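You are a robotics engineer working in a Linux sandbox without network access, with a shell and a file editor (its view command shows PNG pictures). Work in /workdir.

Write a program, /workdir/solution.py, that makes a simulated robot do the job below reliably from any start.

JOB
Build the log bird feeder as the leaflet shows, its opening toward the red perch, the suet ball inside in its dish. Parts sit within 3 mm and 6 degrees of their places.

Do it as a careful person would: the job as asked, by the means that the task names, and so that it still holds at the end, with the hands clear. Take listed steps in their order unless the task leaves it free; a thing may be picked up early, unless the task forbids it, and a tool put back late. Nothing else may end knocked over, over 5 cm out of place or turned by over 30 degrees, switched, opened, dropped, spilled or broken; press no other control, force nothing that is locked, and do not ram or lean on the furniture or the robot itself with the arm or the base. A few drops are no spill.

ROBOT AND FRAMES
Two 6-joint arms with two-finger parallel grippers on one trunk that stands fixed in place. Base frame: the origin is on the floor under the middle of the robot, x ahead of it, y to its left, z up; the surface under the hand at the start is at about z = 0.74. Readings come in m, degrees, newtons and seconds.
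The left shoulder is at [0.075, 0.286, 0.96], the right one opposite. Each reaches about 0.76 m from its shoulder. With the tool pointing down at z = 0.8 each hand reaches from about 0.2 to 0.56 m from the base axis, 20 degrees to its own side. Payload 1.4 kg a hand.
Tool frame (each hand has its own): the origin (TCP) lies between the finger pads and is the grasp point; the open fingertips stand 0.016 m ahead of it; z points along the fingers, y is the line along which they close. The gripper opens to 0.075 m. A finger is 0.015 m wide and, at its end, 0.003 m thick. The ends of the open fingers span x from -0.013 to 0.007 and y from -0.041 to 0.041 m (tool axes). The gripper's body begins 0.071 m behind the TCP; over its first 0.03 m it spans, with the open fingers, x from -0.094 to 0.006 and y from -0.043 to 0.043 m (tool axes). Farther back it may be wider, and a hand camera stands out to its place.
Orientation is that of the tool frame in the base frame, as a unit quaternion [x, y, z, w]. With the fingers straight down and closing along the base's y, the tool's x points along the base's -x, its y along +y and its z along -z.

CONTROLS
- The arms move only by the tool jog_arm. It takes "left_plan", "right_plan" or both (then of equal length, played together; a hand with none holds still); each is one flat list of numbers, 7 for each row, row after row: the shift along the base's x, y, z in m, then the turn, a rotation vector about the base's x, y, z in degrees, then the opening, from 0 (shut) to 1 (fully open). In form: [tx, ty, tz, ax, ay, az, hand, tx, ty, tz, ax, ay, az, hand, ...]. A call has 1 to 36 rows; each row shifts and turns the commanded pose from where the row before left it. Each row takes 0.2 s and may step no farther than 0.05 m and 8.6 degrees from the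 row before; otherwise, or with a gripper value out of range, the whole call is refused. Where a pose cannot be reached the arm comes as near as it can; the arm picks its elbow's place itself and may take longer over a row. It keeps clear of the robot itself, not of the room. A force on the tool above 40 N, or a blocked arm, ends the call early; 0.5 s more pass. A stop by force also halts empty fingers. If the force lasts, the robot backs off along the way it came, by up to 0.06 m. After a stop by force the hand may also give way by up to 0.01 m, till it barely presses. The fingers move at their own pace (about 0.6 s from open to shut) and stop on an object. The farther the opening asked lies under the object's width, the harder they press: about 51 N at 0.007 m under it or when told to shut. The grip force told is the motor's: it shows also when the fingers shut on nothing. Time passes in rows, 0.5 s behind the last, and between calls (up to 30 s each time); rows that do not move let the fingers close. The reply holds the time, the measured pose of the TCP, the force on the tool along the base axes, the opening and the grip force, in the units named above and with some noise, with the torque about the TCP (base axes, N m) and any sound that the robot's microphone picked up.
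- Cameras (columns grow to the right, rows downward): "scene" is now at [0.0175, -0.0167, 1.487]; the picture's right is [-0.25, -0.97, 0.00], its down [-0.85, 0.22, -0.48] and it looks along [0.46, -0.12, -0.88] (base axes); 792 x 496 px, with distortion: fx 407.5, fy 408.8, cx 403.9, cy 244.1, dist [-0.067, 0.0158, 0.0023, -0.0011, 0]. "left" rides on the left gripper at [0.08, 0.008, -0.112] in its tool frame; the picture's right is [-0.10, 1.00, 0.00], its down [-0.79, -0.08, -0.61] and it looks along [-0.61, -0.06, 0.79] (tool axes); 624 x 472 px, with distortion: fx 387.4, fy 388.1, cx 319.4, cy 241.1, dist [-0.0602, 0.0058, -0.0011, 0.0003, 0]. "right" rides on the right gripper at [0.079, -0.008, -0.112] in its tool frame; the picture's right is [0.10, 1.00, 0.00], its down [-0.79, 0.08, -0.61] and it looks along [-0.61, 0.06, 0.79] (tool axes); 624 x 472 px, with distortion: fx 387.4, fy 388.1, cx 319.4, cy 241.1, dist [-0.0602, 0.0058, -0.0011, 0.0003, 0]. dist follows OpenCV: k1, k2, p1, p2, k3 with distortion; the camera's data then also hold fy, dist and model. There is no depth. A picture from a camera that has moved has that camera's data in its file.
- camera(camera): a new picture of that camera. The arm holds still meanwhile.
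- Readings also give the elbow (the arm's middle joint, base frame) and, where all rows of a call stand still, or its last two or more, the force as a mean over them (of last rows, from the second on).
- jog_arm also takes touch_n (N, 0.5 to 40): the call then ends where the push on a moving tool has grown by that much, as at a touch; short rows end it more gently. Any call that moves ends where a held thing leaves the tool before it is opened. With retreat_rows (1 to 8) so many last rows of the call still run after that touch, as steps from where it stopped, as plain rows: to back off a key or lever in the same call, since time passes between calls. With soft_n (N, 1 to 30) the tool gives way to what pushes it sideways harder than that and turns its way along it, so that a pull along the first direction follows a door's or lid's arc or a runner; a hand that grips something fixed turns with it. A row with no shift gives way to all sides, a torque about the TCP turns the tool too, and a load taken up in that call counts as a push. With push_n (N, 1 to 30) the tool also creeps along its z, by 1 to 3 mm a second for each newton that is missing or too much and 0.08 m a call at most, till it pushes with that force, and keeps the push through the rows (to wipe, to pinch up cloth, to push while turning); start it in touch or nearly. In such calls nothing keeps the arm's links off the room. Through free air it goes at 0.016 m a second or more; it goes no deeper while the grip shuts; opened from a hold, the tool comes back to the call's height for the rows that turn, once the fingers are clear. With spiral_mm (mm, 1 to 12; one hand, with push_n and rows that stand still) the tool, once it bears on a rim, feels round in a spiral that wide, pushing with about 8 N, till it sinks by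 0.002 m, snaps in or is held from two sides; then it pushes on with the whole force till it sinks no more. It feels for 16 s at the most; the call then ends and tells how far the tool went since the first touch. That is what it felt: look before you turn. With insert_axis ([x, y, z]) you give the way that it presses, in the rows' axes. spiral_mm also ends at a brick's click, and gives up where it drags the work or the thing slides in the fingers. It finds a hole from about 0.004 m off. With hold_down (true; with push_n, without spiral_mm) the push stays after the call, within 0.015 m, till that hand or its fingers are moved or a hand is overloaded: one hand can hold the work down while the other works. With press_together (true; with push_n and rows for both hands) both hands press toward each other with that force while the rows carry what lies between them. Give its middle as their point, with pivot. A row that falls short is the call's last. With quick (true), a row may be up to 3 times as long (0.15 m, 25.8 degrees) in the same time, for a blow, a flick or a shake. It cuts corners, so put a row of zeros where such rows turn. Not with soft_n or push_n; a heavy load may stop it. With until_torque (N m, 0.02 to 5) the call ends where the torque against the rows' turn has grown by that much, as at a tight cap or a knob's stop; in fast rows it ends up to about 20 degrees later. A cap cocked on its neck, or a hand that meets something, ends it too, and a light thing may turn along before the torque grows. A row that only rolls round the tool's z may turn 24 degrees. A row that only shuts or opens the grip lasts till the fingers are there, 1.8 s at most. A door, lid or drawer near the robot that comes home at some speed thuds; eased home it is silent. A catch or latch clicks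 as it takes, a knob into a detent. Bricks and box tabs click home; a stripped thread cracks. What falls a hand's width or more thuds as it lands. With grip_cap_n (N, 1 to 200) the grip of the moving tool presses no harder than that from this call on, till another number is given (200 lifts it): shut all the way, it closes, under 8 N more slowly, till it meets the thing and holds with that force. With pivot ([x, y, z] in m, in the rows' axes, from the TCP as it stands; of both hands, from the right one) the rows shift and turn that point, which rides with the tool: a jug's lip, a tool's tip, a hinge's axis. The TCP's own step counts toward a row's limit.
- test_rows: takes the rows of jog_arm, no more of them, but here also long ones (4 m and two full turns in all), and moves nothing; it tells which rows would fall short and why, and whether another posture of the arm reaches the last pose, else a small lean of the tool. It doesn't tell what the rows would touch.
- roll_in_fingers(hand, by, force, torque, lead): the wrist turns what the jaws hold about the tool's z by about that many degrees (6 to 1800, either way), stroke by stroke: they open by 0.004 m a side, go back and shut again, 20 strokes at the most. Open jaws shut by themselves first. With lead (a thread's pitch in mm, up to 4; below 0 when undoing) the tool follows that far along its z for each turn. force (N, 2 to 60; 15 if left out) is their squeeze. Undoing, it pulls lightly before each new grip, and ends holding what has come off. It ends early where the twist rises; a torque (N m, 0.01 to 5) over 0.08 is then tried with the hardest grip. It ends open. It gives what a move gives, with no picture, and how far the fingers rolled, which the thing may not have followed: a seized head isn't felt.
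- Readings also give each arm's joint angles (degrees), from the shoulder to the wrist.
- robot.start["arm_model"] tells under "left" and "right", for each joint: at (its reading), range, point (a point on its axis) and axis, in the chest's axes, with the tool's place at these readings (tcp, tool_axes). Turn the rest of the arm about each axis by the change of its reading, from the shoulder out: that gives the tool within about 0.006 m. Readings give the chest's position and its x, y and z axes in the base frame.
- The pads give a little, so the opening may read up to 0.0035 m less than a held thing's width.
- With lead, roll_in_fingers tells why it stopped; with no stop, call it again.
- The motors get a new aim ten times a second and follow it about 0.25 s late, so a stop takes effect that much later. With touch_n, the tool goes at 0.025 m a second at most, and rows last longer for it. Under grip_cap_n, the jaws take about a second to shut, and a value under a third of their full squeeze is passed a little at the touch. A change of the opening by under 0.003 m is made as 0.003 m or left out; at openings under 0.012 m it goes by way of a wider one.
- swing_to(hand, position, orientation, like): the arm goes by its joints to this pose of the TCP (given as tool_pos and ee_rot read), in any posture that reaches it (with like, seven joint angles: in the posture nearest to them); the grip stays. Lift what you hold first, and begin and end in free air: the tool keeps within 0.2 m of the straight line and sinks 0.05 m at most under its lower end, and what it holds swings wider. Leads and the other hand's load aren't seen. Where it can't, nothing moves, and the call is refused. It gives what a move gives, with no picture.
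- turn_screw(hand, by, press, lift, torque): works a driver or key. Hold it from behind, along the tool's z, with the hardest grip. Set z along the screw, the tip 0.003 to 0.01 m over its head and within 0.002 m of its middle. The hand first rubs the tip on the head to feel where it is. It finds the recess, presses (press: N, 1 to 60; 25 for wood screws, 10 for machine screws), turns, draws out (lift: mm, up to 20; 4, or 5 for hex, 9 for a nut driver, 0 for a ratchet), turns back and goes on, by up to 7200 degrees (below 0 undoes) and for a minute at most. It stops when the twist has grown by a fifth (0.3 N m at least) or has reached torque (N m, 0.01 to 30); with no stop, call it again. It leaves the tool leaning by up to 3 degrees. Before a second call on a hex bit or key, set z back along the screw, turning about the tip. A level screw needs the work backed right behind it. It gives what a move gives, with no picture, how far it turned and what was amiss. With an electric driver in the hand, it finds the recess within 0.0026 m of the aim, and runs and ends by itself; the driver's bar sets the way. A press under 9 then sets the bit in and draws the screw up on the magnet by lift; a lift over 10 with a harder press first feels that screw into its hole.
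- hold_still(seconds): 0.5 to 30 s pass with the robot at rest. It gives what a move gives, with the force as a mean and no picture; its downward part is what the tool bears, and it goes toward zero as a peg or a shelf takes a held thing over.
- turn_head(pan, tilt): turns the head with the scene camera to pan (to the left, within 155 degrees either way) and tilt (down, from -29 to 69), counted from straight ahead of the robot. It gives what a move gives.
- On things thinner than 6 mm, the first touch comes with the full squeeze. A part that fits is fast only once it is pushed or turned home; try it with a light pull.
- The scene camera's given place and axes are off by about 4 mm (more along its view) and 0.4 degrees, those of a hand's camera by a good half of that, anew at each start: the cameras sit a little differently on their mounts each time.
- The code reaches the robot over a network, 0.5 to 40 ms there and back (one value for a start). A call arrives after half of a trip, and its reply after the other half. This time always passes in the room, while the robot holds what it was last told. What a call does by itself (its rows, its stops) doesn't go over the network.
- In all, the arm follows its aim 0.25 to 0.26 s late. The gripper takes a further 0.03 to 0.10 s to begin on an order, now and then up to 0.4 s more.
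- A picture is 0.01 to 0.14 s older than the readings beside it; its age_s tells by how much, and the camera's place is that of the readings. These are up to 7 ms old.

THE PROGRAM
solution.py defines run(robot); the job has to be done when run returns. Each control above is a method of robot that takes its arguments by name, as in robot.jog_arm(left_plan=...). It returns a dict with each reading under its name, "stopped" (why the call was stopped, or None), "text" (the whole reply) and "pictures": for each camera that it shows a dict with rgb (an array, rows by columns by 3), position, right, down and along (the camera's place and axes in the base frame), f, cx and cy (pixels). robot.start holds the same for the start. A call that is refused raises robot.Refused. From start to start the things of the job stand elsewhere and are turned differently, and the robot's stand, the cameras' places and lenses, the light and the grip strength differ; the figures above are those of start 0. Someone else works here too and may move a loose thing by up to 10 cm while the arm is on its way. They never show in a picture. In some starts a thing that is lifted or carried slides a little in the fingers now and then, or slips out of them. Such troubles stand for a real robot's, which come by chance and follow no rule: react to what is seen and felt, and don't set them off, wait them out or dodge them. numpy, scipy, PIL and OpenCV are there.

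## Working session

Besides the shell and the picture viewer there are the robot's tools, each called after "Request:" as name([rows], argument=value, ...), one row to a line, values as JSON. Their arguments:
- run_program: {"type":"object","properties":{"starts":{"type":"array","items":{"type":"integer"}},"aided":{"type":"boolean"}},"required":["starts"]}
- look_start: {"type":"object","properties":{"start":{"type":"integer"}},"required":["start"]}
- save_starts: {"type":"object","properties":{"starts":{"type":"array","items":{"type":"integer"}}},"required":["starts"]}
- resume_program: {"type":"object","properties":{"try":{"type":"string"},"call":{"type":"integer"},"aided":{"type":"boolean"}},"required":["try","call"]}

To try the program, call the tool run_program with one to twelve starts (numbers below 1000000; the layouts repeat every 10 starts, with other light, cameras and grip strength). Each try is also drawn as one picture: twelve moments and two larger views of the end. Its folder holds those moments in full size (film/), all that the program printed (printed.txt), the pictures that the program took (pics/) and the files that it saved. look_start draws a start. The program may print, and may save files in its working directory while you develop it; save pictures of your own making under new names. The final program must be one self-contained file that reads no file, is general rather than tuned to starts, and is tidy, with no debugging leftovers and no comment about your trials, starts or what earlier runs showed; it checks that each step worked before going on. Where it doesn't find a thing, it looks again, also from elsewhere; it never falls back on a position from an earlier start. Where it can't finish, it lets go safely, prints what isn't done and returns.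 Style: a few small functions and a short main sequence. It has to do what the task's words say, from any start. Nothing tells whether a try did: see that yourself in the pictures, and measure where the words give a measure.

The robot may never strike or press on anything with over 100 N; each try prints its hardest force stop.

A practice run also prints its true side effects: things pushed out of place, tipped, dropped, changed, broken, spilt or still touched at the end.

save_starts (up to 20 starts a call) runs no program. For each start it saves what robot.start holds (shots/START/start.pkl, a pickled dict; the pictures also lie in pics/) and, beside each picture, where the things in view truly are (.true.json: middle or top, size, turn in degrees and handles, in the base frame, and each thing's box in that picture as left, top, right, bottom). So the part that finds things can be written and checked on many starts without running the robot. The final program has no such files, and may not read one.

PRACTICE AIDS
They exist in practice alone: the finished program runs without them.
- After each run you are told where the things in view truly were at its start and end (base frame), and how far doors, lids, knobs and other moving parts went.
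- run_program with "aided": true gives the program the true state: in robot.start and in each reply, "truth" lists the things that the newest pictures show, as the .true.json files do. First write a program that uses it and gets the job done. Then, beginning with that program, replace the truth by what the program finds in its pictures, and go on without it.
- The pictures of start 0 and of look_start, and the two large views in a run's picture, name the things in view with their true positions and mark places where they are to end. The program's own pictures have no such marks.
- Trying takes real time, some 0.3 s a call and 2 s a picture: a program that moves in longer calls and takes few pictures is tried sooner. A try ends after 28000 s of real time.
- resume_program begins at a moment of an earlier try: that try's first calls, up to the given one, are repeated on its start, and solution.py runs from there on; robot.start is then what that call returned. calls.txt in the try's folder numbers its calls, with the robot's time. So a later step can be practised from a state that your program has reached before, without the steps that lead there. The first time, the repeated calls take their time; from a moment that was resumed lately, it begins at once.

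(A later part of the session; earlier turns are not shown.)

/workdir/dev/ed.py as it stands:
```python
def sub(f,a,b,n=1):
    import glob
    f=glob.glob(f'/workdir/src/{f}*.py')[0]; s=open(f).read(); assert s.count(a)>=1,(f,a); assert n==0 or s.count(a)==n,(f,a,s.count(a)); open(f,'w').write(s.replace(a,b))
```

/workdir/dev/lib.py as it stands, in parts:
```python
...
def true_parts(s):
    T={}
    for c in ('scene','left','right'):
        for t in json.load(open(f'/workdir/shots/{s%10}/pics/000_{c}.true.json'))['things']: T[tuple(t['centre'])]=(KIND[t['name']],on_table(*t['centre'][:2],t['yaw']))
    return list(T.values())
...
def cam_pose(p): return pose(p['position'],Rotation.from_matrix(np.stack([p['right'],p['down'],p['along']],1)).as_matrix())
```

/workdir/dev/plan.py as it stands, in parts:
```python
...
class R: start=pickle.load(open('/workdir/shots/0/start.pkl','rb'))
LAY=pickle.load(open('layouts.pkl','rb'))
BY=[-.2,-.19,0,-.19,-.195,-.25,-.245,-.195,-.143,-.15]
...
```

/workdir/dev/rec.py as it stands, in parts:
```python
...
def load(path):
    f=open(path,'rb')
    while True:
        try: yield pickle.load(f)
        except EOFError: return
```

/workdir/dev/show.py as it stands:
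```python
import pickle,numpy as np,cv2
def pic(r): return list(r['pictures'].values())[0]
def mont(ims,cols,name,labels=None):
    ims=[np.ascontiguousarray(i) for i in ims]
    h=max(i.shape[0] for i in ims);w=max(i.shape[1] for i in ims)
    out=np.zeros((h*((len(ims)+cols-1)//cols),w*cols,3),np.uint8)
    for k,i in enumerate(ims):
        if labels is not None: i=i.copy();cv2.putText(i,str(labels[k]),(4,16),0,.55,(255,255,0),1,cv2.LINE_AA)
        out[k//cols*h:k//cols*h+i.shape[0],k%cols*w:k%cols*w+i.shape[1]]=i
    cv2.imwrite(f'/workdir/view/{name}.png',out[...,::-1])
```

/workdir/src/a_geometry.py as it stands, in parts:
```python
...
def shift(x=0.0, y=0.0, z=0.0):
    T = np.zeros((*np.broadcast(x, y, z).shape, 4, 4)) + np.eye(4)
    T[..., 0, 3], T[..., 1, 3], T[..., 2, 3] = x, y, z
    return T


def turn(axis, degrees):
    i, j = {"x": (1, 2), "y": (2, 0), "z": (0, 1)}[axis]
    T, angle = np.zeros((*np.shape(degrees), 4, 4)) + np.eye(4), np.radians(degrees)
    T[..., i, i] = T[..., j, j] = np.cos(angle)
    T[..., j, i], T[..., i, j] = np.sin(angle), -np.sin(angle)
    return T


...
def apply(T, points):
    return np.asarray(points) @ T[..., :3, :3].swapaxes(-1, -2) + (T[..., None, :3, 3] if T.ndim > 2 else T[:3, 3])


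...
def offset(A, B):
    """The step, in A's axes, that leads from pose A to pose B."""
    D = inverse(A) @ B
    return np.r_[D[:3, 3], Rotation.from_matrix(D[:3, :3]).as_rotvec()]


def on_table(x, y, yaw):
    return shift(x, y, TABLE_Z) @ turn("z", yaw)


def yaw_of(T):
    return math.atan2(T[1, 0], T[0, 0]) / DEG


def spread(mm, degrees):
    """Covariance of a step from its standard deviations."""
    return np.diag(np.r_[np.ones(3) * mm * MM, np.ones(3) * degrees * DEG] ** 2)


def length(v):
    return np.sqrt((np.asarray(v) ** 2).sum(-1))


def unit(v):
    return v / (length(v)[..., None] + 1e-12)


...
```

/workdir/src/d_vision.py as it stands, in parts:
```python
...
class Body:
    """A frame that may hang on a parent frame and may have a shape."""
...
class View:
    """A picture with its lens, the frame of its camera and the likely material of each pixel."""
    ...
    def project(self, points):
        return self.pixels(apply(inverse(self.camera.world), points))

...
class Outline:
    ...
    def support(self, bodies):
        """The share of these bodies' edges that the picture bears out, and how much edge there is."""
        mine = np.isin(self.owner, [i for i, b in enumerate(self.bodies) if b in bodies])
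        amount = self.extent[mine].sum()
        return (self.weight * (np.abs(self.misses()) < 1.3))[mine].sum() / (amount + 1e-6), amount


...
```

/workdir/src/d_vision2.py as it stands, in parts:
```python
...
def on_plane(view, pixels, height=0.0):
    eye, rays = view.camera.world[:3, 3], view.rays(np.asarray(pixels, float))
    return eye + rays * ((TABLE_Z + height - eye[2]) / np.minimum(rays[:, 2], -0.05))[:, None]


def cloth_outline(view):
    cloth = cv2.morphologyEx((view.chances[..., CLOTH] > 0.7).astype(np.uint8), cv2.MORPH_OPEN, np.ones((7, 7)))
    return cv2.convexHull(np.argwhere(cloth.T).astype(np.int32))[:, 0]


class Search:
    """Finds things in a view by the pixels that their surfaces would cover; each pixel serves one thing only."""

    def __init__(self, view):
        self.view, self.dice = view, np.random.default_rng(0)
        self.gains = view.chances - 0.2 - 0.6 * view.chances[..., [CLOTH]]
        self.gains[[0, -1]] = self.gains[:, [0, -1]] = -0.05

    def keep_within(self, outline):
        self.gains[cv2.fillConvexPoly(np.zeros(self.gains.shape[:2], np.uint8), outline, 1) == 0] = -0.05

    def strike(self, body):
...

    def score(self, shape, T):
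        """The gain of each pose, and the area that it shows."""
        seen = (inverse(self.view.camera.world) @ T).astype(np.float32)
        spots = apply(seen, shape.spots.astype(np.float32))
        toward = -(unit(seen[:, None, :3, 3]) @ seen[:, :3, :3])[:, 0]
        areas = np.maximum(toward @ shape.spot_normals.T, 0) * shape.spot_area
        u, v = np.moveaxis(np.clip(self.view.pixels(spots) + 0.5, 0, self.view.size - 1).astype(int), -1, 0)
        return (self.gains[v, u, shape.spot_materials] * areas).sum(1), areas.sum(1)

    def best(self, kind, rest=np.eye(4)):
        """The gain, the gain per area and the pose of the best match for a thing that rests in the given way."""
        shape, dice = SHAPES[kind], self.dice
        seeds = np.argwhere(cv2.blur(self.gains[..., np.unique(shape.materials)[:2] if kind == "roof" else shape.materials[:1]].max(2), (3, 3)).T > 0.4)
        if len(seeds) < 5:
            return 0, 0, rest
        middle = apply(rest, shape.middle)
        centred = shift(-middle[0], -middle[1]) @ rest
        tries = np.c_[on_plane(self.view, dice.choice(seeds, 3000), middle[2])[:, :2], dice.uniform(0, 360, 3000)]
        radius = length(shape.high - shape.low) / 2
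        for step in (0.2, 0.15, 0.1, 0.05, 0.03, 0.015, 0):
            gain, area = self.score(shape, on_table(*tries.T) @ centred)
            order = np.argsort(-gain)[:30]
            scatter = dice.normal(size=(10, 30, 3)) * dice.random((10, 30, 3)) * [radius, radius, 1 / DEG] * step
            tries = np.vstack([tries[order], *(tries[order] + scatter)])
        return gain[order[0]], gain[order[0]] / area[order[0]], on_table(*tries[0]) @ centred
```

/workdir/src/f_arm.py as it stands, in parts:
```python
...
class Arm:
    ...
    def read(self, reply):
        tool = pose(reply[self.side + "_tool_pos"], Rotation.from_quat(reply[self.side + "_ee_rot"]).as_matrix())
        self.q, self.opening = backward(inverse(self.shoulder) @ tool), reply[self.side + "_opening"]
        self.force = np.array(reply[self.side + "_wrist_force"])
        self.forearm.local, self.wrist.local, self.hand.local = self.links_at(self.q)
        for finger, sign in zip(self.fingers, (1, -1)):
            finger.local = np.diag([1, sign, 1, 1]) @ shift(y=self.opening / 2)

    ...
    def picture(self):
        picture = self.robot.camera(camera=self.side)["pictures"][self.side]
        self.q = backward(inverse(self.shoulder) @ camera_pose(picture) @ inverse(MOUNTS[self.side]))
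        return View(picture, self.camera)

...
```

```bash
cd /workdir/dev; python plan.py 1 2 3 4 5 6 7 8 9 | cut -c1-230
```

```text
52 88 {'cross': 3092, 'long': 2478, 'stub': 9536, 'gable': 2779, 'ridge': 1752, 'roof': 1325, 'turret': 2500, 'dish': 2500, 'ball': 2500}
start 1
   cross  pick r [0.49 0.08] c2.2 tilt36 lean8 mis9 x-12 o45 > seat c2.4 r tilt35 lean0 q[115.   7.  -4.  -6.]
   gable  pick l [0.62 0.09] c2.4 tilt52 lean4 mis8 x-25 o38 > table c4.9 pick r [ 0.39 -0.01] c0.5 tilt18 lean0 mis0 x-15 o38 > seat c0.6 r tilt18 lean0 q[88. 43. -2. -6.]
   roof  pick r [ 0.57 -0.68] c7.4 tilt30 lean-2 mis18 x90 o28 > hand c25.9 > seat c1.8 l tilt78 lean-63 q[ 91. -44. -37. 105.]
   roof  pick l [0.55 0.27] c1.6 tilt4 lean-0 mis0 x49 o35 > table c4.9 pick r [ 0.31 -0.04] c1.5 tilt4 lean0 mis0 x-4 o29 > seat c1.7 r tilt27 lean27 q[ 126.   21.   -1. -100.]
   time 1.954756259918213
start 2
   roof  pick r [ 0.46 -0.43] c1.6 tilt2 lean-0 mis0 x-14 o28 > hand c13.3 > seat c3.5 l tilt90 lean-27 q[ 74. -52. -82.  29.]
   roof  pick l [0.51 0.43] c1.5 tilt3 lean0 mis0 x5 o24 > seat c1.7 l tilt27 lean27 q[ 80.  42.  17. -45.]
   time 2.2735085487365723
start 3
   long  pick r [ 0.69 -0.56] c3.3 tilt51 lean0 mis15 x48 o48 > seat c4.4 r tilt51 lean0 q[90. 59. 51. 99.]
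   gable  pick r [0.64 0.04] c3.3 tilt58 lean1 mis19 x11 o49 > seat c4.0 r tilt58 lean-0 q[135. -25.  -7.  -4.]
   roof  pick r [ 0.38 -0.67] c1.9 tilt9 lean-0 mis0 x-19 o31 > hand c12.9 > seat c2.2 l tilt89 lean-27 q[ 43. -29. -65.  24.]
   roof  pick l [0.5 0.2] c2.1 tilt27 lean0 mis0 x-7 o27 > seat c2.6 l tilt37 lean27 q[ 48.  39.   5. -42.]
   time 1.6552813053131104
start 4
   ball  pick r [ 0.66 -0.52] c2.2 tilt56 lean3 mis9 x-3 o63 > seat c4.4 r tilt56 lean0 q[ 86.  42. -56. -87.]
   gable  pick r [ 0.6 -0. ] c3.9 tilt40 lean0 mis17 x-19 o45 > seat c4.8 r tilt40 lean-0 q[108.  10.  -4.  -4.]
   roof  pick r [ 0.61 -0.66] c5.4 tilt30 lean-0 mis0 x90 o28 > hand c23.6 > seat c4.0 l tilt75 lean-63 q[ 97. -43. -29. 104.]
   roof  pick l [0.52 0.23] c2.5 tilt33 lean0 mis0 x-14 o30 > seat c2.9 l tilt41 lean27 q[ 61.  27.  -0. -43.]
   turret  STUCK [ 0.63 -0.17] picks [np.float64(99.0), np.float64(99.0)]
   time 2.1048340797424316
start 5
   stub  pick r [ 0.66 -0.69] c3.8 tilt58 lean0 mis0 x0 o66 > seat c4.6 r tilt58 lean0 q[150. -47.   3.   2.]
   gable  pick r [ 0.58 -0.  ] c3.1 tilt37 lean-4 mis14 x-15 o48 > seat c3.4 r tilt37 lean0 q[100.  19. -10. -13.]
   gable  pick r [ 0.68 -0.04] c3.4 tilt59 lean-10 mis14 x-35 o45 > seat c4.1 r tilt58 lean-0 q[142. -25.   2.   2.]
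   roof  pick r [ 0.42 -0.71] c1.9 tilt5 lean0 mis0 x-47 o37 > hand c13.8 > seat c1.9 l tilt78 lean-63 q[ 80. -39. -32. 106.]
   roof  pick l [0.54 0.23] c2.7 tilt38 lean0 mis0 x-35 o32 > seat c3.2 l tilt45 lean27 q[ 55.  25.  -3. -42.]
   time 2.187095880508423
start 6
   stub  pick r [ 0.65 -0.43] c3.3 tilt43 lean2 mis14 x-28 o40 > seat c4.7 r tilt43 lean0 q[  86.   63.  -41. -108.]
   cross  pick r [ 0.26 -0.02] c2.7 tilt8 lean1 mis14 x4 o47 > seat c2.7 r tilt8 lean-0 q[72. 55.  0.  1.]
   roof  pick r [ 0.55 -0.69] c3.8 tilt33 lean-0 mis0 x41 o36 > hand c16.8 > seat c1.7 l tilt74 lean-63 q[ 84. -36. -18. 106.]
   roof  pick l [0.44 0.22] c1.6 tilt2 lean-0 mis0 x-14 o35 > table c4.8 pick r [0.32 0.09] c1.5 tilt5 lean0 mis0 x10 o30 > seat c1.7 r tilt27 lean27 q[127.  23.  -6. -93.]
   time 2.11637020111084
start 7
   ball  pick r [ 0.69 -0.5 ] c2.0 tilt52 lean1 mis7 x-5 o59 > seat c4.3 r tilt52 lean0 q[ 86.  42. -52. -85.]
   gable  pick l [0.77 0.12] c5.4 tilt56 lean7 mis16 x72 o44 > table c7.9 pick r [0.47 0.  ] c0.5 tilt7 lean-0 mis0 x11 o33 > seat c0.6 r tilt7 lean-0 q[69. 61. -1. -5.]
   roof  pick r [ 0.56 -0.69] c2.8 tilt28 lean-0 mis0 x50 o30 > hand c15.2 > seat c1.7 l tilt74 lean-63 q[ 94. -41. -23. 104.]
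   roof  pick l [0.48 0.26] c2.5 tilt33 lean0 mis0 x-14 o32 > seat c2.9 l tilt41 lean27 q[ 61.  27.  -0. -43.]
   turret  STUCK [ 0.66 -0.19] picks [np.float64(99.0), np.float64(99.0)]
   time 2.0178802013397217
start 8
   cross  pick r [0.41 0.17] c1.9 tilt35 lean5 mis8 x-12 o44 > seat c2.2 r tilt35 lean0 q[112.   8.  -8. -11.]
   long  pick r [ 0.66 -0.26] c4.0 tilt19 lean17 mis18 x29 o54 > seat c4.0 r tilt7 lean0 q[74. 65. -7. 64.]
   gable  pick l [0.59 0.14] c2.2 tilt52 lean4 mis8 x-25 o38 > seat c2.8 l tilt52 lean0 q[77. 19. 37. 36.]
   gable  pick l [0.74 0.22] c8.1 tilt62 lean15 mis41 x-21 o58 > table c10.7 pick r [0.42 0.06] c0.5 tilt18 lean0 mis0 x-15 o41 > seat c0.6 r tilt18 lean0 q[ 85.  44.  -4. -12.]
   roof  pick r [ 0.66 -0.63] c5.2 tilt37 lean-0 mis0 x49 o21 > hand c21.3 > seat c1.6 l tilt72 lean-63 q[106. -44. -25. 102.]
   roof  pick l [0.47 0.32] c1.9 tilt12 lean0 mis0 x-26 o32 > seat c2.2 l tilt29 lean27 q[ 50.  50.  14. -41.]
   time 1.958770990371704
start 9
   ball  pick r [ 0.65 -0.19] c1.9 tilt30 lean-5 mis7 x-1 o62 > seat c3.7 r tilt29 lean0 q[ 91.  29. -23. -49.]
   roof  pick l [0.5  0.32] c1.5 tilt5 lean0 mis0 x10 o30 > hand c13.1 > seat c1.1 r tilt76 lean63 q[ 86. -11.  70. -72.]
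   roof  pick r [ 0.73 -0.6 ] c10.5 tilt58 lean-4 mis35 x97 o54 > seat c12.6 r tilt61 lean-27 q[119.  36.  61. 111.]
   turret  STUCK [ 0.64 -0.12] picks [np.float64(99.0), np.float64(99.0)]
   time 2.129563093185425
```

```bash
cd /workdir/dev; python - <<'E'
from ed import sub
s=open('../src/d_vision2.py').read()
s=s[:s.index('    def score(')]+'''    def score(self, shape, T):
        """The gain of each pose, and the area that it shows."""
        seen = (inverse(self.view.camera.world) @ T).astype(np.float32)
        spots = apply(seen, shape.spots.astype(np.float32))
        toward = -(unit(spots.mean(1, keepdims=True)) @ seen[:, :3, :3])[:, 0]
        areas = np.maximum(toward @ shape.spot_normals.T, 0) * shape.spot_area / spots[..., 2] ** 2
        u, v = np.moveaxis(np.clip(self.view.pixels(spots) + 0.5, 0, self.view.size - 1).astype(int), -1, 0)
        return (self.gains[v, u, shape.spot_materials] * areas).sum(1), areas.sum(1)

    def guesses(self, kind, rest, near=None):
        """The gains and poses of the best matches for a thing that rests in the given way."""
        shape, dice = SHAPES[kind], self.dice
        seeds = np.argwhere(cv2.blur(self.gains[..., shape.materials[0]], (3, 3)).T > 0.35)
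        if len(seeds) < 5:
            return []
        middle, radius = apply(rest, shape.middle), length(shape.high - shape.low) / 2
        centred = shift(-middle[0], -middle[1]) @ rest
        pixels = dice.choice(seeds, 4000) if near is None else near + dice.normal(0, 3, (500, 2))
        tries = np.c_[on_plane(self.view, pixels, middle[2])[:, :2], dice.uniform(0, 360, len(pixels))][None]
        for step, count in ((0.25, 60), (0.15, 60), (0.1, 40), (0.06, 25), (0.03, 15), (0.015, 15), (0, 15)):
            gain = self.score(shape, on_table(*tries.reshape(-1, 3).T) @ centred)[0].reshape(tries.shape[:2])
            order = np.argsort(-gain.max(0))[:count]
            best, gain = tries[gain.argmax(0)[order], order], gain.max(0)[order]
            scatter = dice.normal(size=(12, count, 3)) * dice.random((12, count, 3)) * [radius, radius, 1 / DEG] * step
            tries = np.vstack([best[None], best + scatter])
        apart = length((best[:, None] - best) / [0.008, 0.008, 10]) > 1
        return [(gain[i], on_table(*best[i]) @ centred) for i in range(len(best)) if apart[i, :i].all()][:3]

    def judged(self, kind, T):
        """Fits a guess to the picture's edges and rates it."""
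        body = Body(T, kind)
        outline = fit([self.view], [body], {body: (T, flat_spread(T, 8, 8))}, (4, 2), self.known)[0][0]
        (gain,), (area,) = self.score(body.shape, body.local[None])
        share = outline.support([body])[0]
        return gain * share * (1 if T[2, 2] > 0.9 else 0.9), share > 0.35 and gain > 0.15 * area, body

    def find(self, kinds):
        """Finds as many as it can of some things that share a colour."""
        kinds, found = list(kinds), []
        for _ in range(len(kinds) + 2):
            guesses = [(gain, kind, T) for kind in dict.fromkeys(kinds) for gain, T in self.guesses(kind, np.eye(4))]
            if not guesses:
                break
            _, kind, T = max(guesses, key=lambda guess: guess[0])
            near = self.view.project(apply(T, SHAPES[kind].middle))
            guesses = [guess for guess in guesses if guess[1] == kind]
            guesses += [guess for kind in dict.fromkeys(kinds) for rest in rests(kind) for guess in self.guesses(kind, rest, near)[:1]]
            _, sure, body = max((self.judged(kind, T) for _, kind, T in guesses), key=lambda verdict: verdict[0])
            self.strike(body)
            if sure:
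                kinds.remove(body.kind)
                found.append(body)
                self.known.append(body)
        return found


def rests(kind):
    """The ways in which a thing can lie on the table."""
    turns = {"stub": [("x", 90), ("y", 90)], "roof": [("x", 164), ("x", 211)], "dish": [("x", 180)], "turret": [("x", 87)],
             "ball": [], "base": [], "leaflet": []}.get(kind, [("x", 90)])
    return [shift(z=-apply(T, SHAPES[kind].corners)[:, 2].min()) @ T for T in [np.eye(4), *(turn(*t) for t in turns)]]


def flat_spread(T, mm, degrees):
    """Covariance of a step that keeps a thing on the table."""
    axes = block_diag(T[:3, :3], T[:3, :3])
    return axes.T @ spread([mm, mm, 0.05], [0.03, 0.03, degrees]) @ axes
'''
s=s.replace('''    def __init__(self, view):
        self.view, self.dice = view, np.random.default_rng(0)
''','''    def __init__(self, view, known):
        self.view, self.known, self.dice = view, list(known), np.random.default_rng(0)
''').replace('''self.gains[:, [0, -1]] = -0.05
''','''self.gains[:, [0, -1]] = -0.05
        for body in known:
            self.strike(body)
''')
open('../src/d_vision2.py','w').write(s)
E
cat > det.py <<'E'
from lib import *
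S=pickle.load(open('scenes.pkl','rb')); ims=[]; W={}
for s in range(10):
  for k in (0,1):
    t=time.time(); p=S[s][k] if s!=2 else pickle.load(open(f'/workdir/shots/{2+10*k}/start.pkl','rb'))['pictures']['scene']; v=View(p,Body(cam_pose(p))); se=Search(v,[]); B=[]
    for group in (['leaflet'],['base'],['roof']*2,['ridge'],['long']*3+['stub']*2,['gable']*2+['cross']*4+['ball'],['turret'],['dish']):
        B+=se.find(group)
        if group==['leaflet']: se.keep_within(cloth_outline(v))
    t1=time.time()
    pr={b:(b.local,flat_spread(b.local,3,3)) for b in B}
    o,D=fit([v],B,pr,(2,)); tp=true_parts(s); txt=''; E=[]
    for b in B:
        c=[(offset(b.local,T),T) for k,T in tp if k==b.kind]; sp=o[0].support([b])[0]
        if c:
            e,T=min(c,key=lambda e:length(e[0][:3])); e=e*U; m={'turret':90,'roof':360,'dish':.01}.get(b.kind,180); y=(e[5]+m/2)%m-m/2; E.append((b.local-T)[:2,3]*1e3)
            if length(e[:3])>20 or abs(y)>3 or sp<.5 or b.local[2,2]<.9: txt+=f' {b.kind}:{sp:.2f}/{length(e[:3]):.0f}/{y:.0f}/{b.local[2,2]:.0f}'
        else: txt+=f' {b.kind}:{sp:.2f} {b.local[0,3]:.3f},{b.local[1,3]:.3f},{yaw_of(b.local):.0f}'
    print(s,len(B),f'{t1-t:.1f}',np.median(E,0),np.std(E,0),txt); W[s]=[(b.kind,b.local) for b in B]
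pickle.dump(W,open('layouts.pkl','wb'))
E
python det.py
```

```text
Traceback (most recent call last):
  File "/workdir/dev/det.py", line 7, in <module>
    B+=se.find(group)
       ~~~~~~~^^^^^^^
  File "/workdir/src/d_vision2.py", line 82, in find
    _, sure, body = max((self.judged(kind, T) for _, kind, T in guesses), key=lambda verdict: verdict[0])
                    ~~~^^^^^^^^^^^^^^^^^^^^^^^^^^^^^^^^^^^^^^^^^^^^^^^^^^^^^^^^^^^^^^^^^^^^^^^^^^^^^^^^^^
  File "/workdir/src/d_vision2.py", line 82, in <genexpr>
    _, sure, body = max((self.judged(kind, T) for _, kind, T in guesses), key=lambda verdict: verdict[0])
                                                  ^^^^^^^^^^
ValueError: not enough values to unpack (expected 3, got 2)
```

```bash
cd /workdir/dev; python - <<'E'
from ed import sub
sub('d_vision2','[(gain[i], on_table','[(gain[i], kind, on_table')
sub('d_vision2','[(gain, kind, T) for kind in dict.fromkeys(kinds) for gain, T in self','[guess for kind in dict.fromkeys(kinds) for guess in self')
sub('d_vision2','The gains and poses of','Gain, kind and pose of')
E
python det.py
```

```text
0 19 4.2 [ 7.79 -0.59] [1.38 1.99]  leaflet:0.39 0.717,-0.180,-93 base:0.58 0.513,-0.200,-90 roof:0.47/8/0/1 ball:0.57 0.646,-0.423,-50 dish:0.62/22/-0/-1
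0 19 3.9 [ 8.84 -1.04] [1.39 2.03]  leaflet:0.40 0.740,-0.194,-91 base:0.56 0.514,-0.201,-90 ball:0.63 0.647,-0.425,-43
1 19 4.6 [1.84 7.86] [1.58 0.84]  leaflet:0.62 0.707,-0.195,-91 base:0.69 0.506,-0.193,-90 ball:0.72 0.650,-0.111,69 turret:0.71/7/-3/1
1 19 4.4 [4.45 7.31] [1.31 1.13]  leaflet:0.39 0.721,-0.191,-93 base:0.70 0.509,-0.193,-90 ball:0.71 0.653,-0.111,46
2 19 4.1 [ 2.24 -4.52] [1.98 1.38]  leaflet:0.50 0.722,0.112,-90 base:0.55 0.507,-0.004,-90 long:0.46/3/1/1 ball:0.60 0.665,-0.031,2
2 15 5.7 [ 1.88 -1.44] [1.7  1.11]  leaflet:0.48 0.721,0.118,-89 base:0.61 0.507,-0.001,-90 ball:0.59 0.667,-0.027,41
3 19 4.9 [-2.6   9.89] [1.16 1.25]  leaflet:0.59 0.705,-0.219,-91 base:0.62 0.502,-0.191,-90 ball:0.61 0.646,-0.328,17 turret:0.87/9/3/1 dish:0.65/23/-0/-1
3 19 4.6 [ 0.38 10.78] [0.83 1.13]  leaflet:0.58 0.708,-0.218,-91 base:0.64 0.505,-0.190,-90 ball:0.64 0.649,-0.328,9 turret:0.86/9/3/1 dish:0.71/23/-0/-1
4 19 5.0 [10.21  1.76] [1.38 0.5 ]  leaflet:0.44 0.715,-0.150,-88 base:0.66 0.515,-0.198,-90 ball:0.54 0.657,-0.525,2
4 19 4.8 [10.25 -1.65] [1.72 0.44]  leaflet:0.42 0.715,-0.153,-88 base:0.66 0.515,-0.202,-90 ball:0.58 0.656,-0.527,-11
5 19 4.4 [ 5.88 -2.19] [2.7  1.61]  leaflet:0.53 0.723,-0.274,-90 base:0.64 0.511,-0.253,-90 ball:0.66 0.662,-0.179,14 turret:0.74/7/13/1
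5 19 4.2 [ 7.47 -4.41] [2.13 2.35]  leaflet:0.49 0.726,-0.275,-90 base:0.64 0.512,-0.255,-90 ball:0.56 0.664,-0.182,-22 turret:0.68/10/18/1
6 19 4.8 [1.97 6.14] [0.89 1.63]  leaflet:0.61 0.717,-0.276,-90 base:0.65 0.507,-0.244,-90 ball:0.64 0.504,-0.398,-30 turret:0.73/7/4/1
6 19 4.6 [3.85 4.51] [0.5  1.52]  leaflet:0.55 0.724,-0.277,-90 base:0.63 0.509,-0.246,-90 ball:0.57 0.507,-0.402,-0 turret:0.73/7/6/1
7 19 4.3 [-3.22  3.1 ] [3.12 3.69]  leaflet:0.57 0.712,-0.198,-89 base:0.57 0.502,-0.196,-89 ball:0.61 0.688,-0.502,-3 turret:0.70/5/9/1
7 19 4.4 [-3.13 -1.05] [2.81 3.57]  leaflet:0.56 0.713,-0.201,-89 base:0.56 0.502,-0.199,-90 ball:0.65 0.689,-0.505,-1 turret:0.75/4/9/1
8 19 4.5 [-5.05  5.23] [1.46 0.79]  leaflet:0.54 0.715,-0.145,-91 base:0.55 0.500,-0.145,-90 ball:0.49 0.643,-0.109,31 turret:0.73/8/4/1
8 19 4.3 [-2.1   6.17] [1.48 0.66]  leaflet:0.51 0.721,-0.142,-92 base:0.57 0.503,-0.145,-90 stub:0.73/7/4/1 ball:0.44 0.648,-0.109,30 turret:0.75/6/8/1 dish:0.81/21/0/-1
9 19 4.5 [ 7.65 -0.58] [2.66 3.53]  leaflet:0.58 0.746,-0.164,-89 base:0.62 0.513,-0.151,-90 ridge:0.48/9/-0/1 ball:0.63 0.651,-0.186,56
9 19 4.4 [ 5.19 -1.8 ] [2.39 2.74]  leaflet:0.55 0.740,-0.149,-89 base:0.65 0.510,-0.152,-90 ball:0.56 0.649,-0.187,10
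```

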